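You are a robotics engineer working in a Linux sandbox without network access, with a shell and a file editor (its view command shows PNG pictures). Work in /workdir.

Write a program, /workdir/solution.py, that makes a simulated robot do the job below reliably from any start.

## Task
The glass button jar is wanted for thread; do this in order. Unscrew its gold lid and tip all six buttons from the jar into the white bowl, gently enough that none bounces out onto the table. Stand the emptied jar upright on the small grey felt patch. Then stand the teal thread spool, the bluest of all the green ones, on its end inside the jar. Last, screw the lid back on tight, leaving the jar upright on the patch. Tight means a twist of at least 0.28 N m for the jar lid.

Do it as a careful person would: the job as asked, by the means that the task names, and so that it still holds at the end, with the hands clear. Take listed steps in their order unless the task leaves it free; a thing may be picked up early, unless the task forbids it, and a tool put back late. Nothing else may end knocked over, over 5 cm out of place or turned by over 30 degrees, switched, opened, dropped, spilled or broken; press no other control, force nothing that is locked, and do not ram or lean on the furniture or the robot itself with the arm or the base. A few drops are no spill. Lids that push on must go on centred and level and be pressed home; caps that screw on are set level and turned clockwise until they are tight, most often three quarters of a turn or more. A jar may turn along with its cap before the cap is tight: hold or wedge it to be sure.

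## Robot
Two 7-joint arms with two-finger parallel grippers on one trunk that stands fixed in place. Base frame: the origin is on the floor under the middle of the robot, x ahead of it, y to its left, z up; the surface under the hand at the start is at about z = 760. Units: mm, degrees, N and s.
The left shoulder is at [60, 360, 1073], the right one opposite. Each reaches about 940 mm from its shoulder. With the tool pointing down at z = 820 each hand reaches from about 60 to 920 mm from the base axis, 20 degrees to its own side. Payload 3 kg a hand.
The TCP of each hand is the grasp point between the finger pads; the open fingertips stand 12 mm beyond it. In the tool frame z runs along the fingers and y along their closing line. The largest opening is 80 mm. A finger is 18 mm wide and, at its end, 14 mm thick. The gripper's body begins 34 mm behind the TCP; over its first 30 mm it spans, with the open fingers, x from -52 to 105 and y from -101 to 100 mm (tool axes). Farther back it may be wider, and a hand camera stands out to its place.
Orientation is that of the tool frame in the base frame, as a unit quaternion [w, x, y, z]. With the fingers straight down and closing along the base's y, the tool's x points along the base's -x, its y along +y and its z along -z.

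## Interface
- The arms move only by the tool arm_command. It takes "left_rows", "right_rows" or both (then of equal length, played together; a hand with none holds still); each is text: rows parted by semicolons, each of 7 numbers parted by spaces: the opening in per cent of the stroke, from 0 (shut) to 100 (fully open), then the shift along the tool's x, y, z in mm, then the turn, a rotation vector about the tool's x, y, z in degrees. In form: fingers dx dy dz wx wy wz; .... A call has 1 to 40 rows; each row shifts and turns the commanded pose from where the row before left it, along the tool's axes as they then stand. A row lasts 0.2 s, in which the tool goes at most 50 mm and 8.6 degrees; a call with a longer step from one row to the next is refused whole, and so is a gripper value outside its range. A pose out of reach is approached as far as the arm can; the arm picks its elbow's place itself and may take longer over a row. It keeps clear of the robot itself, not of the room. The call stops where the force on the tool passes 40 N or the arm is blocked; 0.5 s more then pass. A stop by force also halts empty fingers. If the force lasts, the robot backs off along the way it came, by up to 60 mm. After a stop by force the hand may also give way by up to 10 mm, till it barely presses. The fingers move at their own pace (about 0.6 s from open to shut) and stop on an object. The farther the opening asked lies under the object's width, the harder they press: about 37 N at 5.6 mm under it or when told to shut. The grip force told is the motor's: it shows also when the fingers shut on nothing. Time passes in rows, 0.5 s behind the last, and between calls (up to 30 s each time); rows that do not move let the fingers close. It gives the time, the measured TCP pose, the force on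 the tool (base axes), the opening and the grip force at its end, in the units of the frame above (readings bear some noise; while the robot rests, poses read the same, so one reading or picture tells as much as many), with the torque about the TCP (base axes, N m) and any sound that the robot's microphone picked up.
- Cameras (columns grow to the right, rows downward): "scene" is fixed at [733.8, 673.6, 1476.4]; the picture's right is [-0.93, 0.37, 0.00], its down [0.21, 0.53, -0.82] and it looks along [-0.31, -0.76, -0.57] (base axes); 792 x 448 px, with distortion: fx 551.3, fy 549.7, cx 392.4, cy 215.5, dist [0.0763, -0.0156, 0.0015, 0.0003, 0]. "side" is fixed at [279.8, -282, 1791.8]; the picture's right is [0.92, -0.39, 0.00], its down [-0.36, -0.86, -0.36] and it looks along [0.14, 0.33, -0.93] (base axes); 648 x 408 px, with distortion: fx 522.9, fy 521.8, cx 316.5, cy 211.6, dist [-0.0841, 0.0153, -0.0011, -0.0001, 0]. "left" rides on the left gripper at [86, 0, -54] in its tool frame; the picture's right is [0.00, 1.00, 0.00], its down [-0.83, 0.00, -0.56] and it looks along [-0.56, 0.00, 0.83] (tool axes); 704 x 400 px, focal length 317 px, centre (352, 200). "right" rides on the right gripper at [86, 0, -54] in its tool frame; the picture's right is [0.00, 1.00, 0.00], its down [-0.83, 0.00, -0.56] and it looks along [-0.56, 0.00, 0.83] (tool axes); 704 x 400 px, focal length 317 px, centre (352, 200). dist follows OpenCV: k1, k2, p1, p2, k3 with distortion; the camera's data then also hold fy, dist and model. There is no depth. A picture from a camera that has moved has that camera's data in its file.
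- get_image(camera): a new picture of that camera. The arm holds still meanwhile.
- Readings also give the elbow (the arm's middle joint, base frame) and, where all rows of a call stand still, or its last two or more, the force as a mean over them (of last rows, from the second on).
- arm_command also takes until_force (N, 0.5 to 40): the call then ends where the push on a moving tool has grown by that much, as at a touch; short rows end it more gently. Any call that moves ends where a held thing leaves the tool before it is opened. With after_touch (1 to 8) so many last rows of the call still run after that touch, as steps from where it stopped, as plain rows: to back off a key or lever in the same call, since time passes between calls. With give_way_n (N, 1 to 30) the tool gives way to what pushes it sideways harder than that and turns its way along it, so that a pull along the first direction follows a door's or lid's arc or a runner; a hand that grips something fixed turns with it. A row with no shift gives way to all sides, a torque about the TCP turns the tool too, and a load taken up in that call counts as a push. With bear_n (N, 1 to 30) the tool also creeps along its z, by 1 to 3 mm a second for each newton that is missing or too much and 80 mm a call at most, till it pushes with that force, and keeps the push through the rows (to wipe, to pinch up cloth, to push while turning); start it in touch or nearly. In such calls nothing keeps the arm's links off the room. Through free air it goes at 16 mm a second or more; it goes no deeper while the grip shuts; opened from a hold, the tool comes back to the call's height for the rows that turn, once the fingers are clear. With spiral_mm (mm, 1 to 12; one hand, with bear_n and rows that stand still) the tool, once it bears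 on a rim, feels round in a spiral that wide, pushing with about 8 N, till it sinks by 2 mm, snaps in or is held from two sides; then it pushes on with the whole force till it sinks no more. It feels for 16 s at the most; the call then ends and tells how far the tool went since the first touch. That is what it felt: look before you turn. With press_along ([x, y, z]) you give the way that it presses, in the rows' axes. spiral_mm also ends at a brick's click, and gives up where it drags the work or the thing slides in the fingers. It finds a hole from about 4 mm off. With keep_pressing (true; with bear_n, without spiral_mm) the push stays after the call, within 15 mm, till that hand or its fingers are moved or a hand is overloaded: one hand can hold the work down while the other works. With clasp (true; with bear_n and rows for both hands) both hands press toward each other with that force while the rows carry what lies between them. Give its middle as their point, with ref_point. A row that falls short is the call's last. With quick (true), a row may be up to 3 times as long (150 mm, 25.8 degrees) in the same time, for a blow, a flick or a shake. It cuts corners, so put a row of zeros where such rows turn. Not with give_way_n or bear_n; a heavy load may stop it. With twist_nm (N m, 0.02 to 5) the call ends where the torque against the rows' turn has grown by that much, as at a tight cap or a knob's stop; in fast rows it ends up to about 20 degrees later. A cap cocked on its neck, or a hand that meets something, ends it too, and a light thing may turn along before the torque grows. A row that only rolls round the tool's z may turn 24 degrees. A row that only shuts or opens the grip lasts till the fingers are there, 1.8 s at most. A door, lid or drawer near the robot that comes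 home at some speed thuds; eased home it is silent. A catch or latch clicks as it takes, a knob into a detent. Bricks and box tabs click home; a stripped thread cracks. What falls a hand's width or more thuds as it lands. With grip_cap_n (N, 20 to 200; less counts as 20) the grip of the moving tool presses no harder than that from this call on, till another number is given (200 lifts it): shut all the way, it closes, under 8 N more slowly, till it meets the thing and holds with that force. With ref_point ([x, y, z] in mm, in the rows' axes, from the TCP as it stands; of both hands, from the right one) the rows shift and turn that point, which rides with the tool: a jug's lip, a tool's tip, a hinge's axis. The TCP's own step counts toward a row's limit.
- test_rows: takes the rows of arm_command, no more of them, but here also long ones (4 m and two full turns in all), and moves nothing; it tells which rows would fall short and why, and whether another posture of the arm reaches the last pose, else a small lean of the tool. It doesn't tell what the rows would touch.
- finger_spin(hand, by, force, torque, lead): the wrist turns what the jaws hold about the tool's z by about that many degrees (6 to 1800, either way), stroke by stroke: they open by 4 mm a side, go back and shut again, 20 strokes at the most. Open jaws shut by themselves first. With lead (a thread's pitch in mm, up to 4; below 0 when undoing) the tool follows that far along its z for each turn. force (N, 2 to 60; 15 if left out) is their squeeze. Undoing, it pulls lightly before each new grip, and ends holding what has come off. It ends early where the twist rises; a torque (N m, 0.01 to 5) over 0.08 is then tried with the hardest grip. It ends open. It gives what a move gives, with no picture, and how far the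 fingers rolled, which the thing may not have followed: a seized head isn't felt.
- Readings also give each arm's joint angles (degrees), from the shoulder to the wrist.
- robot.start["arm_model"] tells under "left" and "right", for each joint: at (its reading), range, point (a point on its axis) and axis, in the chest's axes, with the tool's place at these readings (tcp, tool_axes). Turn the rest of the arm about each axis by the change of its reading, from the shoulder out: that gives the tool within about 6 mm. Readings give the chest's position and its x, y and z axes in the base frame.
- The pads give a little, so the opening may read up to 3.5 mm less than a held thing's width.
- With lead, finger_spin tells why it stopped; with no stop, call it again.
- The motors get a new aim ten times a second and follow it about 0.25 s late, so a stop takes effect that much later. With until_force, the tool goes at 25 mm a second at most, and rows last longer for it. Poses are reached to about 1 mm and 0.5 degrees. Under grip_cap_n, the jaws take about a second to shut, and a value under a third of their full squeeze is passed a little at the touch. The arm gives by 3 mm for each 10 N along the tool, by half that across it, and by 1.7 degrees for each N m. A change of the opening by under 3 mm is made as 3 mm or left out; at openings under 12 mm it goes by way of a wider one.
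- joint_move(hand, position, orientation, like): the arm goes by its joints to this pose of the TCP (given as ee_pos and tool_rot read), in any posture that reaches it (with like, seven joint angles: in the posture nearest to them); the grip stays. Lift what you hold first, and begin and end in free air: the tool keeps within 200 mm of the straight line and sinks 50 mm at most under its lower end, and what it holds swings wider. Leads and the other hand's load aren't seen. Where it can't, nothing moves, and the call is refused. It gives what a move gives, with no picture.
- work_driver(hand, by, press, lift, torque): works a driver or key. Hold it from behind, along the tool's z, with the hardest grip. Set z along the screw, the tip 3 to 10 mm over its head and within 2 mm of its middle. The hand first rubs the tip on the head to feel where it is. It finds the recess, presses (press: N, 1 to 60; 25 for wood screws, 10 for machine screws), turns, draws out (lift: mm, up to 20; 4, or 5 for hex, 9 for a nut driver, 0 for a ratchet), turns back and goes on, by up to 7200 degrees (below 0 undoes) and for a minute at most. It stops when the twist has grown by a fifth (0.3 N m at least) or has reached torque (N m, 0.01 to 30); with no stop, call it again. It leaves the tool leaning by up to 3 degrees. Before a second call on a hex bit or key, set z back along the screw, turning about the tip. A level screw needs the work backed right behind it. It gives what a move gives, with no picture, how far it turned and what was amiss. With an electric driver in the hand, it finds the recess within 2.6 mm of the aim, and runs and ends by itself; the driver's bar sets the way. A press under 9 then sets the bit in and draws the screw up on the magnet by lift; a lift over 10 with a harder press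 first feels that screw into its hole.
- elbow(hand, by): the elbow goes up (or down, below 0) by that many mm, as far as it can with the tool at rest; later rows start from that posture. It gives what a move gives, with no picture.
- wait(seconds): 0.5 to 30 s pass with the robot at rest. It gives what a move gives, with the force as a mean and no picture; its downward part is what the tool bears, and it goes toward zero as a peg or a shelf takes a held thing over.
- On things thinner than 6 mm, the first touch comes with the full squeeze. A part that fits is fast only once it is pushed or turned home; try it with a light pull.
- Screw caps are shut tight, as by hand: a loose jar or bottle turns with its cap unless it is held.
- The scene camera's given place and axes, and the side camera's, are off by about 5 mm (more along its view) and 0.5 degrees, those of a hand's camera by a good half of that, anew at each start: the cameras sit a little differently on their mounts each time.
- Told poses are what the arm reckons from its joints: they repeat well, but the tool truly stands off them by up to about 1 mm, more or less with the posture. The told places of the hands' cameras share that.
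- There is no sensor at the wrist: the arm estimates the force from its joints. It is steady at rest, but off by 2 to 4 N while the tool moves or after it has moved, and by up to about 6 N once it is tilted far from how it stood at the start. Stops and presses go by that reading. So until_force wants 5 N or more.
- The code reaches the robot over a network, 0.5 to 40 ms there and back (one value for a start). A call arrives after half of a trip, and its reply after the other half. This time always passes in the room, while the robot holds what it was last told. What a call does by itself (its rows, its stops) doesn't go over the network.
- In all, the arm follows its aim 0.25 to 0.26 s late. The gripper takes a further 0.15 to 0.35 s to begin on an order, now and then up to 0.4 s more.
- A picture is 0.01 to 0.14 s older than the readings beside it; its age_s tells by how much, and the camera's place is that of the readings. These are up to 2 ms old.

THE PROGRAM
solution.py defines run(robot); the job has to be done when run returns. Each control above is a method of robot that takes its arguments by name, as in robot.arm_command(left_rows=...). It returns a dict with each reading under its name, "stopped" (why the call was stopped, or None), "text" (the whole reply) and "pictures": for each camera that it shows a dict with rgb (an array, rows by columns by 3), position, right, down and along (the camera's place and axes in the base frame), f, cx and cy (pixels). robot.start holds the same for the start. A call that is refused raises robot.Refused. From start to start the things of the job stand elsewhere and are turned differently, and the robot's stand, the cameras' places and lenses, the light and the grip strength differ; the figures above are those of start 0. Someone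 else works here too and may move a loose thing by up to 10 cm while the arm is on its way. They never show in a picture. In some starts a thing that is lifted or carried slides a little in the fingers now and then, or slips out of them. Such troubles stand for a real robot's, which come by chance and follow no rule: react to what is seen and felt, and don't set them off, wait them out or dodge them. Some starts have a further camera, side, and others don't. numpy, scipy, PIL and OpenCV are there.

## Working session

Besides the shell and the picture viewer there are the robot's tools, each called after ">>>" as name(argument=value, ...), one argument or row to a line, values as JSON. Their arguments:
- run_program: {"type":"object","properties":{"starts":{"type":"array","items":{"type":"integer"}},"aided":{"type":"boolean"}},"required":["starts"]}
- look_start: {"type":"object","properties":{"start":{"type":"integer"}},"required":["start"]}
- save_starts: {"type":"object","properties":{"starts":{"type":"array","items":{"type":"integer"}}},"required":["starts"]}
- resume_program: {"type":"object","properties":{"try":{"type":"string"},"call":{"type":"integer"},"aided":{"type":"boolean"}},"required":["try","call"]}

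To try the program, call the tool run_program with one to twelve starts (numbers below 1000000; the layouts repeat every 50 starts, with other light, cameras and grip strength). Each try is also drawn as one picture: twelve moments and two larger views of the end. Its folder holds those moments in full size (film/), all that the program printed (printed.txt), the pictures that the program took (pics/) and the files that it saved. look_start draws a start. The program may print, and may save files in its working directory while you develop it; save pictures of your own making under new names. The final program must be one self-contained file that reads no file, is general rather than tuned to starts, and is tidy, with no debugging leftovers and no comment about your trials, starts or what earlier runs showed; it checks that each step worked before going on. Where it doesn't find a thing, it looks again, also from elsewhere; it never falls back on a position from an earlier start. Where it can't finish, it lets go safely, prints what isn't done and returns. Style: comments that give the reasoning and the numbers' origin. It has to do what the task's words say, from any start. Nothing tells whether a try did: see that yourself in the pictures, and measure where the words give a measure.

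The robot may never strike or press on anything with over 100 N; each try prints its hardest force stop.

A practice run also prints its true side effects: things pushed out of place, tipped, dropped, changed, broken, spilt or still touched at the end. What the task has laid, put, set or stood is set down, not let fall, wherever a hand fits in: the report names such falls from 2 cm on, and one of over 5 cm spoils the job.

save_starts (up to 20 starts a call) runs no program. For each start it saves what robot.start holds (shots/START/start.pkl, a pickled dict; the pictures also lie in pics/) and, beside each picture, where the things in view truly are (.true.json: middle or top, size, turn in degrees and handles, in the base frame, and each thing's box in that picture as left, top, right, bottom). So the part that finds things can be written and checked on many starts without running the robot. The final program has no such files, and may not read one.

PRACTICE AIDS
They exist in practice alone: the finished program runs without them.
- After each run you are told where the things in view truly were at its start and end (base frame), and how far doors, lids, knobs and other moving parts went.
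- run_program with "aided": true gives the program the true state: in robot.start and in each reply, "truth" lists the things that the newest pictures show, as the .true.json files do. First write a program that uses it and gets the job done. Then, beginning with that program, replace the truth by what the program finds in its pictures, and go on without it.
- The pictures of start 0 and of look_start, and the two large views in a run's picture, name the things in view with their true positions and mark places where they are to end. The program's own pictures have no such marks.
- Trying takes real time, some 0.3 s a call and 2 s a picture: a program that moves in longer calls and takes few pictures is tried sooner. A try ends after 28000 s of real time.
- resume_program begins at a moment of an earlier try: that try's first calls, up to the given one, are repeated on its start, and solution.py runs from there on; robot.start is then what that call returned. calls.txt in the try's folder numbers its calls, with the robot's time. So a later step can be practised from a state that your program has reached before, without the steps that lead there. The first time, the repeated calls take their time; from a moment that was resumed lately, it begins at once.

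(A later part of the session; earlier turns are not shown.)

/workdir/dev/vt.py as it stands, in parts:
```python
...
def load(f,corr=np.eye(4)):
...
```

```bash
cd /workdir && ./st 052 2>&1 | cut -c1-400; ls runs/052_start103 | head -80
```

```text
052_start100 131:thud 168:insert_spool 172:roll_spool 192:pick_spoolF 208:pick_spoolT lean 0.11 lean 0.13 | jar [377, 201, 812] t0 patch [376, 200, 761] t0 spool [377, 201, 795] t180 lid [377, 201, 857] t0
052_start101 131:thud 168:insert_spool 171:roll_spool 188:pick_spoolF 203!pick_spool:the left hand was stopped: stopped in row 6 (left hand): the held thin 215:insert_spool 226!pick_spool:the left hand was stopped: stopped in row 6 (left hand): the held thin 237:insert_spool 247:pick_spoolT lean 0.28 lean 0.09 | jar [334, 450, 812] t0 patch [334, 447, 761] t0 spool [333, 450, 795] t180 lid [334, 4
052_start102 128:thud 163:insert_spool 165:roll_spool 182:pick_spoolF 199:pick_spoolT 218:REFUSED lean 0.33 lean 0.24 | jar [269, 172, 812] t0 patch [267, 170, 761] t0 spool [269, 173, 795] t0 lid [269, 172, 857] t0
052_start103 82:REFUSED 127:thud 162:insert_spool 165:roll_spool 182:pick_spoolF 198:pick_spoolT lean 0.06 lean 0.22 | jar [357, 310, 812] t0 patch [355, 316, 761] t0 spool [356, 310, 795] t0 lid [357, 310, 857] t0
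052_start104 126:thud 164:insert_spool 166:roll_spool 183:pick_spoolF 198!pick_spool:the left hand was stopped: stopped in row 6 (left hand): the held thin 210:insert_spool 221:pick_spoolF 236:pick_spoolT lean 0.18 lean 0.15 | jar [503, 227, 812] t0 patch [504, 227, 761] t0 spool [503, 227, 795] t180 lid [503, 227, 857] t0
052_start107 164:insert_spool 167:roll_spool 185:pick_spoolF 201:pick_spoolT lean 0.09 lean 0.22 | jar [446, 340, 812] t0 patch [448, 342, 761] t0 spool [446, 339, 795] t0 lid [446, 340, 857] t0
052_start108 129:thud 163:insert_spool 166:roll_spool 183:pick_spoolF 199:pick_spoolT lean 0.25 lean 0.10 | jar [414, 347, 812] t0 patch [415, 346, 761] t0 spool [413, 346, 795] t0 lid [414, 347, 857] t0
052_start109 168:insert_spool 171:roll_spool 189:pick_spoolF 205:pick_spoolT lean 0.31 lean 0.20 | jar [376, 399, 812] t0 patch [378, 399, 761] t0 spool [375, 399, 795] t0 lid [376, 399, 857] t0
052_start129 79:shift_jar 198:insert_spool 200:roll_spool 221:pick_spoolF 237:pick_spoolT lean 0.16 lean 0.12 331:degrees) | jar [448, 201, 812] t0 patch [446, 202, 761] t0 spool [447, 202, 795] t180 lid [448, 201, 857] t0
052_start134 128:thud 164:insert_spool 167:roll_spool 188:pick_spoolF 206:pick_spoolT lean 0.17 lean 0.34 | jar [395, 227, 812] t0 patch [394, 229, 761] t0 spool [393, 226, 795] t180 lid [395, 227, 857] t0
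003_survey_left.pkl
005_survey_left.pkl
008_survey_right.pkl
010_survey_right.pkl
013_survey_left.pkl
015_survey_left.pkl
018_survey_right.pkl
020_survey_right.pkl
023_survey_left.pkl
025_survey_left.pkl
028_survey_right.pkl
030_survey_right.pkl
034_see_jar_left.pkl
036_calibrate_left.pkl
038_calibrate_left.pkl
042_calibrate_left.pkl
044_see_felt_left.pkl
046_see_bowl_left.pkl
048_see_jar_left.pkl
053_calibrate_right.pkl
055_calibrate_right.pkl
058_calibrate_right.pkl
063_see_jar_left.pkl
071_hold_jar_right.pkl
073_hold_jar_right.pkl
075_hold_jar_right.pkl
086_open_jar_left.pkl
118_see_jar_in_hand_right.pkl
121_see_jar_in_hand_right.pkl
123_see_jar_in_hand_right.pkl
125_see_jar_in_hand_right.pkl
130_see_jar_in_hand_right.pkl
132_see_felt_left.pkl
136_see_jar_in_hand_right.pkl
148_see_felt_left.pkl
150_see_jar_left.pkl
152_check_empty_left.pkl
154_see_bowl_left.pkl
156_see_felt_left.pkl
158_see_jar_left.pkl
160_see_jar_left.pkl
162_spool_in_jar_left.pkl
165_see_spool_left.pkl
168_spool_shift_left.pkl
174_see_spool_left.pkl
177_spool_shift_left.pkl
182_pick_spool_left.pkl
190_see_spool_left.pkl
193_spool_shift_left.pkl
198_pick_spool_left.pkl
206_line_up_left.pkl
207_line_up_right.pkl
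209_line_up_left.pkl
210_line_up_right.pkl
212_line_up_left.pkl
213_line_up_right.pkl
215_line_up_left.pkl
216_line_up_right.pkl
218_line_up_left.pkl
219_line_up_right.pkl
229_see_jar_left.pkl
231_spool_in_jar_left.pkl
233_see_jar_left.pkl
235_see_jar_left.pkl
237_spool_in_jar_left.pkl
239_see_jar_left.pkl
241_see_lid_left.pkl
247_pick_lid_left.pkl
260_hold_jar_right.pkl
262_hold_jar_right.pkl
264_hold_jar_right.pkl
270_see_jar_in_hand_right.pkl
273_seat_lid_right.pkl
275_seat_lid_right.pkl
306_close_jar_right.pkl
318_see_felt_left.pkl
320_see_jar_left.pkl
calls.txt
film
film.png
```

```bash
cd /workdir && wc -l src/* && grep -n "def \|^class " src/f_job.py src/e_see.py
```

```text
   110 src/a_geom.py
   179 src/b_arm.py
   281 src/c_hand.py
    88 src/d_shot.py
   419 src/e_see.py
  1134 src/f_job.py
  2211 total
src/f_job.py:3:def ball_ring(radius, z, size, count=6):
src/f_job.py:22:def carried(T, balls):
src/f_job.py:26:def pads_at(point, R):
src/f_job.py:30:def side_hold(jar, heading, back=0.0):
src/f_job.py:39:def side_approach(jar, heading):
src/f_job.py:43:def top_hold(top, heading, lean=25):
src/f_job.py:48:def stroke(top, heading, start, end, rise=0.0):
src/f_job.py:54:def lid_work(top, heading, start, end):
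src/f_job.py:60:def spool_hold(centre, top, at=SPOOL_L / 2 - 1, lean=30):
src/f_job.py:68:def pouring(bowl, heading, roll, held):
src/f_job.py:93:def laying_over(jar, heading, held):
src/f_job.py:107:def upright(held, R, origin):
src/f_job.py:115:class Job:
src/f_job.py:116:    def __init__(self, robot):
src/f_job.py:132:    def rest(self, hand):
src/f_job.py:136:    def survey(self):
src/f_job.py:180:    def calibrate(self, hand):
src/f_job.py:203:    def locate(self, name, find, guess, z, distance, hand=None, **directions):
src/f_job.py:229:    def on_felt(self, p, inset=0.0):
src/f_job.py:236:    def set_jar(self, p):
src/f_job.py:240:    def jar_in(self, shot, near, reach):
src/f_job.py:251:    def see_jar(self, hand=None):
src/f_job.py:254:    def see_bowl(self):
src/f_job.py:257:    def set_bowl(self, p):
src/f_job.py:261:    def see_felt(self):
src/f_job.py:262:        def round_the_jar(shot, near, reach):
src/f_job.py:274:    def see_lid(self):
src/f_job.py:275:        def lying(shot, near, reach):
src/f_job.py:281:    def set_lid(self, p):
src/f_job.py:285:    def see_spool(self):
src/f_job.py:289:    def set_spool(self, T):
src/f_job.py:293:    def free_spots(self, near, radius, count=8):
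src/f_job.py:308:    def take(self, hand, name, T, balls, width):
src/f_job.py:318:    def descend(self, hand, T, spare=1.0):
src/f_job.py:325:    def set_down(self, hand, T, above=15):
src/f_job.py:334:    def level_paths(self, hand, goals):
src/f_job.py:356:    def carry_jar(self, hand, places):
src/f_job.py:377:    def holds(self, jar, strokes):
src/f_job.py:398:    def plan_hold(self, strokes):
src/f_job.py:416:    def hold_jar(self, holds):
src/f_job.py:439:    def release_jar(self):
src/f_job.py:454:    def see_jar_in_hand(self):
src/f_job.py:466:    def lift_jar(self):
src/f_job.py:476:    def workplaces(self, near, strokes=()):
src/f_job.py:486:    def shift_jar(self, places):
src/f_job.py:512:    def lid_hand_over(self, hold):
src/f_job.py:519:    def grip_lid(self, top):
src/f_job.py:531:    def open_jar(self):
src/f_job.py:569:    def lid_spots(self):
src/f_job.py:585:    def put_aside(self, hand, spots):
src/f_job.py:606:    def pour(self):
src/f_job.py:627:    def tip(self, way, doubt):
src/f_job.py:650:    def plan_pour(self):
src/f_job.py:671:    def felt_places(self):
src/f_job.py:677:    def check_empty(self):
src/f_job.py:689:    def check_bowl(self):
src/f_job.py:700:    def jar_to_felt(self):
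src/f_job.py:721:    def spool_grips(self):
src/f_job.py:739:    def roll_spool(self):
src/f_job.py:768:    def spool_shift(self):
src/f_job.py:778:    def pick_spool(self):
src/f_job.py:800:    def see_spool_in_hand(self, *shots):
src/f_job.py:810:    def over_mouth(self, R, clearance):
src/f_job.py:814:    def into_mouth(self, R):
src/f_job.py:820:    def line_up(self, R):
src/f_job.py:851:    def insert_spool(self):
src/f_job.py:871:    def rock_jar(self):
src/f_job.py:893:    def spool_to_jar(self):
src/f_job.py:900:    def keep_spool_upright(self):
src/f_job.py:910:    def spool_in_jar(self):
src/f_job.py:916:    def pick_lid(self):
src/f_job.py:935:    def pass_lid(self):
src/f_job.py:959:    def seat_lid(self):
src/f_job.py:989:    def close_jar(self):
src/f_job.py:1025:    def screw_down(self, top):
src/f_job.py:1035:        def reading():
src/f_job.py:1064:    def free_worker(self):
src/f_job.py:1077:    def on_neck(self):
src/f_job.py:1082:    def free_holder(self):
src/f_job.py:1092:    def stand_here(self, hand):
src/f_job.py:1096:    def let_go(self):
src/f_job.py:1104:    def attempt(self, name, step):
src/f_job.py:1112:    def persist(self, name, step):
src/f_job.py:1123:def run(robot):
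src/e_see.py:3:def ramp(value, zero, one):
src/e_see.py:7:def goldness(shot):
src/e_see.py:13:def thin_gold(shot, place):
src/e_see.py:20:def greens(shot, sigma):
src/e_see.py:27:def tealness(shot, divide):
src/e_see.py:32:def circle(radius, z=0.0):
src/e_see.py:48:def outline(shot, points):
src/e_see.py:56:def fit_outline(views, shape, T, slack, search, ridge=False, axes=np.eye(3)):
src/e_see.py:64:    def placed(x):
src/e_see.py:68:    def offsets(x):
src/e_see.py:76:    def misfit(x):
src/e_see.py:113:def correlate(image, kernel):
src/e_see.py:117:def stencil(reach, scale):
src/e_see.py:122:def mean_under(values, valid, kernel, least=0.6):
src/e_see.py:127:def peak(score, points):
src/e_see.py:137:def find_lid(shot, z, near, reach, shape=LID_SHAPE, slack=ON_TABLE):
src/e_see.py:154:def open_side_up(shot, top):
src/e_see.py:161:def find_ring(shot, base, near, reach, slack=ON_TABLE):
src/e_see.py:172:def find_held_ring(shot, hand, jar):
src/e_see.py:192:def slopes(shot, z, near, reach, scale):
src/e_see.py:204:def find_bowl(shot, near, reach, least=0.7):
src/e_see.py:228:def find_felt(shot, near, reach, jar=None, was=None):
src/e_see.py:262:def buttons_in(shot, jar):
src/e_see.py:274:def dark_spots(shot, near, reach):
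src/e_see.py:281:def bluest_green(shot, near, reach):
src/e_see.py:293:def teal_among_greens(views):
src/e_see.py:305:def find_spool(shot, near, reach, divide):
src/e_see.py:324:def spool_lean(shot, jar):
src/e_see.py:335:def bare_table(shot):
src/e_see.py:350:def stereo_points(first, second):
src/e_see.py:368:def clutter_map(pairs):
src/e_see.py:391:def obstacles_round(shot, spool):
src/e_see.py:402:def camera_correction(sightings):
src/e_see.py:411:    def misfit(x):
```

```bash
cd /workdir && sed -n 1,135p src/f_job.py && sed -n 600,720p src/f_job.py
```

```text
# ---------------------------------------------------------------- how things are held

def ball_ring(radius, z, size, count=6):
    return np.column_stack([circle(radius, z)[::60 // count], np.full(count, size)])


# Balls that cover what is carried, in its own frame.
JAR_BALLS = np.vstack([ball_ring(20, 15, 14), ball_ring(20, 38, 14), ball_ring(20, 60, 14), ball_ring(13, 86, 14)])
LID_BALLS = ball_ring(19, -7.5, 8)
SPOOL_BALLS = np.array([(0, 0, z, SPOOL_R) for z in (-12, 0, 12)], float)
PAD = np.array([0.0, 0.0, 2.0])   # middle of the pads, which run from -8 to 12 along the tool's z
PAD_CORNERS = np.array([(x, 0, z) for x in (-9, 9) for z in (-8, 12)], float)
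# Angles, from the holder's line, between which the lid hand can swing without meeting the holder's
# camera. The shorter strokes are for places close to its shoulder.
OPENING = ((-40, 40), (-50, 10), (-50, -10))
CLOSING = tuple(ends[::-1] for ends in OPENING)
PITCH = 4.0      # mm that the lid rises in a full turn
TIGHT = 0.28     # N m, from the task
Hold = namedtuple("Hold", "cost holder heading postures ends")


def carried(T, balls):
    return np.column_stack([balls[:, :3] @ T[:3, :3].T + T[:3, 3], balls[:, 3]])


def pads_at(point, R):
    return pose(point - R @ PAD, R)


def side_hold(jar, heading, back=0.0):
    """The holder's pose: camera on top, fingers on the straight part of the jar.

    Pitched down by 8 degrees at this height, the box under the gripper clears the table by 8 mm;
    6 mm short of the axis, the gripper's body clears the glass.
    """
    return pose(jar + 53 * Z - (6 + back) * toward(heading), tool(heading + 180, -82))


def side_approach(jar, heading):
    return [moved(side_hold(jar, heading, 75), 60 * Z), side_hold(jar, heading, 75), side_hold(jar, heading)]


def top_hold(top, heading, lean=25):
    """A hold on the lid or the neck. Leaning by 25 degrees, the hand clears the holder's camera."""
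    return pads_at(top - Z, tool(heading, lean))


def stroke(top, heading, start, end, rise=0.0):
    """The lid hand's poses from one angle to another, counted from the holder's line."""
    parts = np.linspace(0, 1, int(abs(end - start) / 5) + 2)
    return [top_hold(top + s * rise * Z, heading + 180 + start + s * (end - start)) for s in parts]


def lid_work(top, heading, start, end):
    """The lid hand's way down beside the holder's camera and through one stroke."""
    poses = stroke(top, heading, start, end)
    return [moved(poses[0], 80 * Z + 25 * toward(heading)), moved(poses[0], 35 * Z), *poses[::3], poses[-1]]


def spool_hold(centre, top, at=SPOOL_L / 2 - 1, lean=30):
    """A hold on the lying spool, so far from its centre toward the end that top points to.

    The steeper the lean, the higher the hold, or the box on the hand meets other spools.
    """
    return pads_at(centre + at * top + (4 + max(0, lean - 30) / 2) * Z, tool(heading_of(top), -lean))


def pouring(bowl, heading, roll, held):
    """Tool poses, 10 degrees apart, that tip the jar toward heading with its lip low over the bowl.

    held is the jar's pose in the tool frame, and roll is how far the fingers point off the heading.
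    Buttons slide out at about 130 degrees, so the poses go on to 150.
    """
    held = held @ pose(np.zeros(3), turn(Z, heading_of(held[2, :3])))
    balls = np.vstack([JAR_BALLS, carried(np.linalg.inv(held), BALLS[LINK == 7, 1:])])
    jars, lifts = [], []
    for tilt in range(0, 151, 10):
        tip = turn(Z, heading) @ turn(Y, tilt)
        # The jar starts beside the bowl. Buttons leave the lip moving forward, so it ends 10 mm short.
        lip = bowl - np.interp(tilt, (0, 100), (100, 10)) * toward(heading)
        jars.append(pose(lip - tip @ (21, 0, JAR_H), tip @ turn(Z, roll)))
        x, y, z, size = carried(jars[-1], balls).T
        over = (np.hypot(x - bowl[0], y - bowl[1]) - BOWL_R + 3).clip(-50)
        rim = BOWL_H + np.sqrt(((size + 10) ** 2 - over ** 2).clip(0))
        floor = np.where(abs(over) < size + 10, np.maximum(rim, size), size + np.where(over < 0, 25, 12))
        # Upright, it is carried just higher than the rim: from there its camera sees the whole bowl.
        lifts.append(max((TABLE + floor - z).max(), np.interp(tilt, (0, 100), (JAR_H + BOWL_H + 10, 42))))
    # Smoothed upward, so that the jar does not bob.
    lifts = ndimage.uniform_filter1d(ndimage.maximum_filter1d(lifts, 3), 3)
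    return [moved(jar, lift * Z) @ np.linalg.inv(held) for jar, lift in zip(jars, lifts)]


def laying_over(jar, heading, held):
    """Tool poses that lay the jar over toward heading, low above the table.

    It goes 10 degrees past level, so that a spool wedged between wall and floor comes free.
    """
    balls = np.vstack([JAR_BALLS, carried(np.linalg.inv(held), BALLS[LINK == 7, 1:])])
    middle, poses = jar[:3, 3] + JAR_H / 2 * Z, []
    for tilt in range(0, 101, 10):
        T = pose(middle, turn(toward(heading + 90), tilt)) @ pose(-middle) @ jar
        _, _, z, size = carried(T, balls).T
        poses.append(moved(T, max(0, (TABLE + 18 + size - z).max()) * Z) @ np.linalg.inv(held))
    return poses


def upright(held, R, origin):
    """Tool pose near the orientation R that has the held thing upright, its origin at origin."""
    R = swing(R @ held[:3, 2], Z) @ R
    return pose(origin - R @ held[:3, 3], R)


# ---------------------------------------------------------------- the job

class Job:
    def __init__(self, robot):
        self.world = World()
        readings = dict(robot.start)
        self.left, self.right = (Hand(robot, side, readings, self.world) for side in ("left", "right"))
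        self.left.other, self.right.other = self.right, self.left
        self.worker, self.holder = self.left, self.right
        self.jar = self.bowl = self.felt = self.lid = self.spool = None
        self.capped = True
        self.divide = None  # blueness that parts the teal thread from the other greens in this light
        self.hold = None   # how the holder has the jar, as long as that stands
        self.tried = []    # places where work on the lid was begun
        self.flaws = []    # what went amiss and cannot be mended
        self.blind = {}    # for each thing, camera places from which it was last looked for in vain

    # ---- looking

    def rest(self, hand):
        if np.linalg.norm(hand.pose[:3, 3] - hand.rest_pose[:3, 3]) > 20:
            hand.reach([[hand.rest_pose]])

            bias += [costs.get(i, 30) for i in range(len(goals))]
        self.set_down(hand, goals[hand.reach(paths, bias=bias)])
        hand.shift(80 * Z)

    # ---- step 2: the buttons go into the bowl

    def pour(self):
        holder = self.holder
        if holder.cargo != "jar":
            self.see_bowl()
            holds = self.plan_hold(())
            self.rest(self.worker)
            self.hold_jar(holds)
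        self.rest(self.worker)
        self.lift_jar()
        doubt = True
        for _ in range(4):
            way, carry = self.plan_pour()
            holder.go(*carry, step=18, twist=5)
            if self.tip(way, doubt):
                return
            was = self.bowl
            self.see_bowl()
            self.rest(self.worker)
            doubt = apart(self.bowl, was) > 10   # if it is where it was, the holder just can't see it
        raise Trouble("the bowl does not stay in its place")

    def tip(self, way, doubt):
        """Tip the jar out and right it again. Tells whether that was done.

        Up to 100 degrees the buttons stay in, and the holder's camera checks the bowl past the jar.
        """
        holder = self.holder
        for stage in (0, 6, 10):
            shot = self.see_jar_in_hand()
            holder.hide_load(shot)
            bowl, _ = find_bowl(shot, self.bowl, 15, least=0.3)
            if bowl is not None:
                self.set_bowl(bowl[:3, 3])
            poses = pouring(self.bowl, *way, holder.held)
            if bowl is None and doubt:
                holder.go(*poses[stage::-1], step=20, twist=7)
                return False
            holder.go(*poses[stage + 1:{0: 7, 6: 11, 10: 12}[stage]], step=15, twist=5)
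        holder.go(*poses[12:], step=5, twist=1.5)
        holder.go(poses[-2], poses[-1], poses[-2], poses[-1], twist=5)   # a little rocking frees a jam in the neck
        holder.go(*poses[::-1], step=20, twist=7)
        self.see_jar_in_hand()
        return True

    def plan_pour(self):
        """The handiest direction and roll for tipping, and the way to where the tipping begins."""
        holder = self.holder
        ways = [(h, roll) for h in range(-180, 180, 20) for roll in (-75, -50, -25, 0, 25, 50, 75)]
        tips = [pouring(self.bowl, *way, holder.held) for way in ways]
        ways, costs, paths = zip(*[(way, cost, path + tip[1:]) for way, tip in zip(ways, tips)
                                   for cost, path in self.level_paths(holder, tip[:1])])
        clear = []
        for cost, i, postures in holder.rank(paths, True, costs, skip=("bowl",)):
            # Jar and arm must keep off the bowl on their way there; only when tipped may the jar dip in.
            carry = len(densify([holder.pose, *paths[i][:4]], 45, 12))
            cost += holder.strain(postures[None, 1:carry])[0] / 2
            if np.isfinite(cost + holder.strain(postures[None, carry:], load=NO_LOAD)[0]):
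                clear.append((cost, i))
        for _, i in sorted(clear):
            if holder.can_follow(paths[i]):
                return ways[i], paths[i][:4]
        raise Trouble("no way to pour from this hold")

    # ---- step 3: the jar stands on the felt

    def felt_places(self):
        """The felt's middle, or a place along it if only that lets both hands work there later."""
        middle, along = self.felt[:3, 3], self.felt[:3, 0]
        # The jar's base has 19 mm to spare along the felt.
        return next(([p] for p in (middle, middle + 14 * along, middle - 14 * along) if self.holds(p, CLOSING)), [middle])

    def check_empty(self):
        """Look straight down into the jar on the felt, and tip it again if a button stayed in."""
        self.jar_to_felt()
        for _ in range(2):
            if not buttons_in(self.worker.look(self.jar + LID_TOP * Z, 150, (0,)), self.jar):
                break
            self.pour()
            self.jar_to_felt()
        else:
            print("The jar was tipped three times; what may still show in it is taken for a glint on the glass.")
        self.check_bowl()

    def check_bowl(self):
        """Buttons should show in the bowl and none beside it. A spill can't be undone, only told."""
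        self.see_bowl()
        self.shot.shown[self.shot.cover(JAR_SHAPE + self.jar)] = 0
        spots = dark_spots(self.shot, self.bowl, 160)
        outside = [p for p in spots if apart(p, self.bowl) > BOWL_R + 15 and apart(p, self.lid) > LID_R + 25
                   and not self.on_felt(p, -15) and self.world.bare[cell_of(p)] > 30]
        # One button covers about 70 points of the grid.
        if (apart(spots, self.bowl) < BOWL_R).sum() < 40 or len(outside) > 40:
            self.flaws.append("not all buttons seem to lie in the bowl")

    def jar_to_felt(self):
        holder = self.holder
        for inset in (29, 29, 29, 26, 20):   # its foot has a radius of 29 mm; at last, most of it has to do
            self.see_felt()
            if holder.cargo != "jar":
                self.see_jar()
                if self.on_felt(self.jar, inset):
                    return
                self.shift_jar([self.felt[:3, 3]] if self.capped else self.felt_places())
                continue
            self.rest(self.worker)
            if not (self.carry_jar(holder, self.felt_places())
                    or self.carry_jar(holder, self.workplaces(self.felt[:3, 3]))
                    or self.carry_jar(holder, self.free_spots(holder.pose[:3, 3], JAR_R + 20))):
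                raise Trouble("nowhere to stand the jar")
            self.release_jar()
            self.rest(holder)
        raise Trouble("the jar is not on the felt")

    # ---- step 4: the spool stands in the jar
```

```bash
cd /workdir && sed -n 258,282p src/e_see.py; cat src/d_shot.py; cat dev/vt.py; cat dev/pm.py; ./lg 052_start103 118 156 | cut -c1-260
```

```text
    _, match, T = best
    return T if match > (0.55 if reach > 150 else 0.5) else None, match


def buttons_in(shot, jar):
    """Whether anything shows on the floor of the jar, seen from straight above.

    Even a button on its edge has 25 square mm that stand out from their surroundings by 0.3 in log
    brightness; the felt under the bare glass stays below 0.2.
    """
    values, _, points = shot.plan(np.log(blur(shot.rgb, 1.2) + 8), jar[2] + JAR_FLOOR + 2, jar, 30, 1.0)
    floor = (apart(points, jar) < 27).astype(np.float32)
    around = blur(values * floor[..., None], 5) / np.maximum(blur(floor, 5), 1e-3)[..., None]
    return (floor * abs(values - around).max(-1) > 0.25).sum() > 25


def dark_spots(shot, near, reach):
    """Places, on a 2 mm grid, where something small and dark lies on white, as most of the buttons do."""
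    values, valid, points = shot.plan(np.log(blur(shot.rgb, 1.0).min(2) + 8), TABLE + 6, near, reach, 2.0)
    dark = ndimage.grey_closing(values, (25, 25)) - values > 0.5
    return points[ndimage.binary_opening(dark & valid, iterations=2)]


def bluest_green(shot, near, reach):
    """The bluest patch of green thread as wide as a spool: its middle, its blueness, and the next one's."""
# ---------------------------------------------------------------- pictures

def told_pose(picture):
    return pose(picture["position"], np.transpose([picture[k] for k in ("right", "down", "along")]))


def blur(image, sigma):
    return cv2.GaussianBlur(image, (0, 0), sigma)


def sample(image, uv):
    """Image values at pixel places; pixel (0, 0) has its middle at (0.5, 0.5)."""
    flat = (uv.reshape(-1, uv.shape[-2], 2) - 0.5).astype(np.float32)
    values = cv2.remap(image, flat, None, cv2.INTER_LINEAR, borderMode=cv2.BORDER_REPLICATE)
    return values.reshape(uv.shape[:-1] + image.shape[2:])


def table_tint(picture):
    """Channel gains that make the table grey; it fills the brighter half of a view from above."""
    rgb = blur(picture["rgb"].astype(np.float32), 2).reshape(-1, 3)
    level = rgb.mean(1)
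    colour = np.median(rgb[(level > np.median(level[rgb.max(1) < 245])) & (rgb.max(1) < 245)], 0)
    return (colour.mean() / colour).astype(np.float32)


class Shot:
    """One picture with its camera's place, white-balanced, and with hidden parts marked."""

    def __init__(self, picture, correction, gains):
        self.told = told_pose(picture)
        self.frame = self.told @ correction
        self.focal = np.array([picture["f"], picture.get("fy", picture["f"])], float)
        self.centre = np.array([picture["cx"], picture["cy"]], float)
        rgb = np.ascontiguousarray(picture["rgb"])
        if picture.get("dist") is not None:
            K = np.vstack([np.column_stack([np.diag(self.focal), self.centre]), Z])
            rgb = cv2.undistort(rgb, K, np.array(picture["dist"], float))
        # Balancing must not tint what is burnt out, so all channels are cut at the same level.
        self.rgb = np.minimum(rgb * gains, 255 * gains.min()).astype(np.float32)
        self.shown = np.zeros(rgb.shape[:2], np.float32)
        self.shown[2:-2, 2:-2] = 1

    @property
    def place(self):
        return self.frame[:3, 3]

    def project(self, points):
        local = (points - self.place) @ self.frame[:3, :3]
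        return self.centre + self.focal * local[..., :2] / np.maximum(local[..., 2:], 1)

    def hit(self, uv, z):
        """Where the lines of sight through these pixels meet the level z."""
        flat = (np.asarray(uv) - self.centre) / self.focal
        sight = np.concatenate([flat, np.ones_like(flat[..., :1])], -1) @ self.frame[:3, :3].T
        return self.place + sight * (z - self.place[2]) / np.minimum(sight[..., 2:], -1e-3)

    def cover(self, points):
        """Mask of the pixels inside the outline of a convex solid."""
        mask = np.zeros(self.shown.shape, np.uint8)
        if ((points - self.place) @ self.frame[:3, 2]).min() > 5:
            cv2.fillConvexPoly(mask, cv2.convexHull(self.project(points).astype(np.int32)), 1)
        return mask > 0

    def hide_gripper(self, T, opening, margin):
        """Mark what a gripper at T hides: pads, slanting shanks and body, grown by margin mm."""
        m, inner = margin, opening / 2
        solids = [[(x, side * y, z) for x in (-9 - m, 9 + m) for y, z in section]
                  for side in (-1, 1) for section in (
                      [(y, z) for y in (inner - m, inner + 14 + m) for z in (12 + m, -8 - m)],
                      [(inner + 4 - m, -8), (inner + 16 + m, -4), (inner + 14 - m, -36), (inner + 38 + m, -36)])]
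        solids.append([(x, y, z) for x in (-20, 20) for y in (-100, 100) for z in (-34, -110)])
        for solid in solids:
            self.shown[self.cover(np.array(solid) @ T[:3, :3].T + T[:3, 3])] = 0

    def plan(self, image, z, centre, reach, scale):
        """The image as seen straight from above at level z: values, where they are valid, places."""
        steps = np.arange(-reach, reach + scale, scale)
        points = np.dstack([*np.meshgrid(centre[0] + steps, centre[1] + steps, indexing="ij"),
                            np.full((len(steps),) * 2, z)])
        uv = self.project(points)
        return sample(image, uv), sample(self.shown, uv) > 0.99, points

    def tones(self, sigma):
        """Log brightness, and how yellow and how green each pixel is, free of the exposure."""
        r, g, b = np.log(blur(self.rgb, sigma) + 8).transpose(2, 0, 1)
        return (r + g + b) / 3, (r + g) / 2 - b, g - r


import sys,glob,pickle,re,os
sys.path.insert(0,'/workdir/dev')
exec(''.join(open(f).read() for f in sorted(glob.glob('/workdir/src/[a-e]_*.py'))))
from pm import tile
np.set_printoptions(precision=2,suppress=True,linewidth=170)
_g={}
def load(f,corr=np.eye(4)):
    p=pickle.load(open(f,'rb')); d=os.path.dirname(f); side=f[:-4].split('_')[-1]
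    if 'gains' in p: g=p['gains']; corr=p['corr']
    else:
        if (d,side) not in _g: _g[d,side]=table_tint(pickle.load(open(glob.glob(f'{d}/*survey_{side}.pkl')[0],'rb')))
        g=_g[d,side]
    s=Shot(p,corr,g); s.hide_gripper(p['tcp'],p.get('opening',80),p.get('margin',4)); s.p=p; s.f=f
    s.name='/'.join(f.split('/')[-2:])[:-4].replace('_start','s')
    s.T={}
    for t in p['truth'] or []:
        if t['name']=='thread spool' and t['size'][0]!=35 or t['name']=='felt patch' and t['size'][:2]!=[73,103]: continue
        s.T[t['name']]=dict(t,c=np.array(t['centre'],float))
    return s
def files(pat,runs='01[67]*'): return sorted(glob.glob(f'/workdir/runs/{runs}/{pat}.pkl'))
def bgr(s): return np.ascontiguousarray(s.rgb[...,::-1].clip(0,255).astype(np.uint8))
def lab(im,t): cv2.putText(im,t,(3,12),0,0.4,(0,255,255),1); return im
import sys,pickle,cv2,numpy as np
def pm(files,out,cols,scale,draw=None):
    ims=[]
    for f in files:
        p=pickle.load(open(f,'rb')); im=np.ascontiguousarray(p['rgb'][...,::-1])
        if draw: im=draw(p,im,f)
        im=cv2.resize(im,None,fx=scale,fy=scale,interpolation=cv2.INTER_AREA)
        cv2.putText(im,'/'.join(f.split('/')[-2:])[:-4].replace('_start','s'),(3,12),0,0.4,(0,255,255),1); ims.append(im)
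    tile(ims,out,cols)
def tile(ims,out,cols):
    h=max(i.shape[0] for i in ims); w=max(i.shape[1] for i in ims); rows=-(-len(ims)//cols); M=np.zeros((rows*h,cols*w,3),np.uint8)
    for k,i in enumerate(ims):
        r,c=divmod(k,cols); M[r*h:r*h+i.shape[0],c*w:c*w+i.shape[1]]=i if i.ndim==3 else i[...,None]
    cv2.imwrite(out,M)
if __name__=='__main__': pm(sys.argv[4:],sys.argv[1],int(sys.argv[2]),float(sys.argv[3]))
 118 170.8 shot 118_see_jar_in_hand_right.pkl
 118 170.8 <see_jar_in_hand -> . 
 118 170.8 plan_pour 
 119 170.8 <plan_pour -> ((20,-75),[4]) 
 120 174.4 tip (20,-75) True
 120 174.4 see_jar_in_hand 
 121 174.4 shot 121_see_jar_in_hand_right.pkl
 121 174.4 <see_jar_in_hand -> . 
 121 174.4 find_bowl [445.9 -103.3 760.] 15 -> (T[446.4 -101.3 760.] ,0.47) 
 122 177.4 see_jar_in_hand 
 123 177.4 shot 123_see_jar_in_hand_right.pkl
 123 177.4 <see_jar_in_hand -> . 
 123 177.4 find_bowl [446.4 -101.3 760.] 15 -> (T[445.4 -100.8 760.] ,0.55) 
 124 179.6 see_jar_in_hand 
 125 179.6 shot 125_see_jar_in_hand_right.pkl
 125 179.6 <see_jar_in_hand -> . 
 125 179.6 find_bowl [445.4 -100.8 760.] 15 -> (T[445.9 -103.3 760.] ,0.56) 
 127 187.0 TEXT heard: thud
 129 196.0 see_jar_in_hand 
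 130 196.0 shot 130_see_jar_in_hand_right.pkl
 130 196.0 <see_jar_in_hand -> . 
 130 196.0 <tip -> True 
 130 196.0 check_empty 
 130 196.0 jar_to_felt 
 130 196.0 see_felt 
 132 198.2 shot 132_see_felt_left.pkl
 132 198.2 find_felt [356. 309.4 760.] 110 [327.9 -138.2 874.2] T[356. 309.4 763.]  -> (T[356. 309.4 763.] ,0.85) 
 132 198.2 <see_felt [356. 309.4 763.] err [0. -1.6] 
 133 200.6 felt_places 
 133 200.6 holds [356. 309.4 763.] ((40,-40),(10,-50),(-10,-50))
 133 200.6 <holds -> ([5],[5]) 
 133 200.6 <felt_places -> ([356. 309.4 763.]) 
 133 200.6 carry_jar right ([356. 309.4 763.])
 135 207.0 see_jar_in_hand 
 136 207.0 shot 136_see_jar_in_hand_right.pkl
 136 207.0 <see_jar_in_hand -> . 
 136 207.0 set_down right T[348.1 305.2 810.8] z[80 56 -19]
 138 210.6 STOP arm_command stopped in row 12 (right hand): the force on the tool changed by as much as was asked; the commanded pose now lies on the 
 138 210.6 right.feel T[348.1 305.2 795.8] z[80 56 -19] -> True T[347.9 306.1 812.3] z[80 57 -19] 
 139 211.5 right.fingers 80 opening 80.0 
 139 211.5 <carry_jar -> True 
 139 211.5 release_jar 
 140 212.2 right.fingers 80 opening 80.0 
 145 225.7 see_felt 
 148 229.0 shot 148_see_felt_left.pkl
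 148 229.0 find_felt [356. 309.4 760.] 110 [356. 310.6 763.] T[356. 309.4 763.]  -> (T[356. 309.4 763.] ,0.83) 
 148 229.0 <see_felt [356. 309.4 763.] err [0. -1.6] 
 148 229.0 see_jar 
 150 230.4 shot 150_see_jar_left.pkl
 150 230.4 find_lid 864 [356. 310.6 861.] 110 [6] 
 150 230.4 find_ring 763 [356. 310.6 861.] 110 [6] -> T[355.4 310. 762.6]  
 150 230.4 <see_jar [355.4 310. 763.] err [-0.6 -1.] 
 152 232.0 shot 152_check_empty_left.pkl
 152 232.0 check_bowl 
 152 232.0 see_bowl 
 154 234.2 shot 154_see_bowl_left.pkl
 154 234.2 find_bowl [445.9 -103.3 811.] 110 -> (T[444.4 -101.8 760.] ,0.68) 
 154 234.2 <see_bowl [444.4 -101.8 760.] err [-0.6 0.2] 
 154 234.2 spool_to_jar 
 154 234.2 jar_to_felt 
 154 234.2 see_felt 
 156 236.4 shot 156_see_felt_left.pkl
 156 236.4 find_felt [356. 309.4 760.] 110 [355.4 310. 763.] T[356. 309.4 763.]  -> (T[356. 309.4 763.] ,0.82) 
 156 236.4 <see_felt [356. 309.4 763.] err [0. -1.6] 
 156 236.4 see_jar 
```

```bash
cd /workdir && R=runs/052_start103 && python3 dev/pm.py /tmp/a.png 2 1.0 $R/130_*.pkl $R/136_*.pkl $R/150_*.pkl $R/152_*.pkl $R/154_*.pkl $R/160_*.pkl && python3 - <<'E'
import pickle,glob
for f in sorted(glob.glob('/workdir/runs/052_start103/1[1-6]*.pkl')):
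    p=pickle.load(open(f,'rb'))
    print(f.split('/')[-1],[(t['name'][:6],[round(x) for x in t['centre']],t.get('tilt')) for t in p['truth'] or [] if 'button' in t['name'] and 'jar' not in t['name'] and 'lid' not in t['name']][:8])
E
sed -n 118,132p runs/052_start103/calls.txt | cut -c1-200
```

```text
118_see_jar_in_hand_right.pkl [('button', [268, -116, 788], 0), ('button', [284, -134, 788], 0), ('button', [292, -111, 788], 0), ('button', [271, -129, 791], 0), ('button', [295, -125, 791], 0), ('button', [279, -107, 791], 0)]
121_see_jar_in_hand_right.pkl [('button', [323, -135, 825], 0), ('button', [329, -158, 825], 0), ('button', [346, -141, 825], 0), ('button', [320, -149, 829], 0), ('button', [343, -155, 829], 0), ('button', [336, -132, 829], 0)]
123_see_jar_in_hand_right.pkl [('button', [314, -131, 845], 60), ('button', [325, -163, 845], 60), ('button', [326, -145, 833], 60), ('button', [318, -147, 855], 60), ('button', [330, -156, 839], 60), ('button', [324, -135, 838], 60)]
125_see_jar_in_hand_right.pkl [('button', [346, -120, 893], 99), ('button', [358, -151, 894], 99), ('button', [350, -137, 880], 100), ('button', [389, -122, 866], 164), ('button', [371, -142, 874], 141), ('button', [363, -121, 872], 149)]
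130_see_jar_in_hand_right.pkl [('button', [454, -88, 769], 0), ('button', [355, -160, 842], 87), ('button', [356, -138, 841], 88), ('button', [454, -105, 771], 12), ('button', [427, -101, 769], 0), ('button', [347, -128, 857], 93)]
132_see_felt_left.pkl [('button', [454, -88, 769], 0), ('button', [355, -159, 842], 88), ('button', [356, -138, 841], 88), ('button', [454, -105, 771], 12), ('button', [427, -101, 769], 0), ('button', [346, -128, 857], 92)]
136_see_jar_in_hand_right.pkl [('button', [367, 329, 798], 91), ('button', [345, 331, 798], 90), ('button', [427, -101, 769], 0), ('button', [335, 322, 815], 92)]
148_see_felt_left.pkl [('button', [368, 330, 778], 90), ('button', [346, 333, 778], 90), ('button', [427, -101, 769], 0), ('button', [334, 310, 778], 90)]
150_see_jar_left.pkl [('button', [368, 330, 778], 90), ('button', [346, 333, 778], 90), ('button', [427, -101, 769], 0), ('button', [334, 310, 778], 90)]
152_check_empty_left.pkl [('button', [368, 330, 778], 90), ('button', [346, 333, 778], 90), ('button', [427, -101, 769], 0), ('button', [334, 310, 778], 90)]
154_see_bowl_left.pkl [('button', [454, -88, 769], 0), ('button', [368, 330, 778], 90), ('button', [346, 333, 778], 90), ('button', [454, -105, 771], 12), ('button', [427, -101, 769], 0), ('button', [334, 310, 778], 90)]
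156_see_felt_left.pkl [('button', [368, 330, 778], 90), ('button', [346, 333, 778], 90), ('button', [427, -101, 769], 0), ('button', [334, 310, 778], 90)]
158_see_jar_left.pkl [('button', [368, 330, 778], 90), ('button', [346, 333, 778], 90), ('button', [427, -101, 769], 0), ('button', [334, 310, 778], 90)]
160_see_jar_left.pkl [('button', [368, 330, 778], 90), ('button', [346, 333, 778], 90), ('button', [427, -101, 769], 0), ('button', [334, 310, 778], 90)]
162_spool_in_jar_left.pkl [('button', [368, 330, 778], 90), ('button', [346, 333, 778], 90), ('button', [427, -101, 769], 0), ('button', [334, 310, 778], 90)]
165_see_spool_left.pkl [('button', [368, 330, 778], 90), ('button', [346, 333, 778], 90), ('button', [427, -101, 769], 0), ('button', [334, 310, 778], 90)]
168_spool_shift_left.pkl [('button', [368, 330, 778], 90), ('button', [346, 333, 778], 90), ('button', [427, -101, 769], 0), ('button', [334, 310, 778], 90)]
118 170.8 s get_image
119 172.3 s test_rows
120 174.4 s arm_command
121 174.4 s get_image
122 177.4 s arm_command
123 177.4 s get_image
124 179.6 s arm_command
125 179.6 s get_image
126 180.8 s arm_command
127 187.0 s arm_command
128 189.3 s arm_command
129 196.0 s arm_command
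130 196.0 s get_image
131 198.2 s joint_move
132 198.2 s get_image
```

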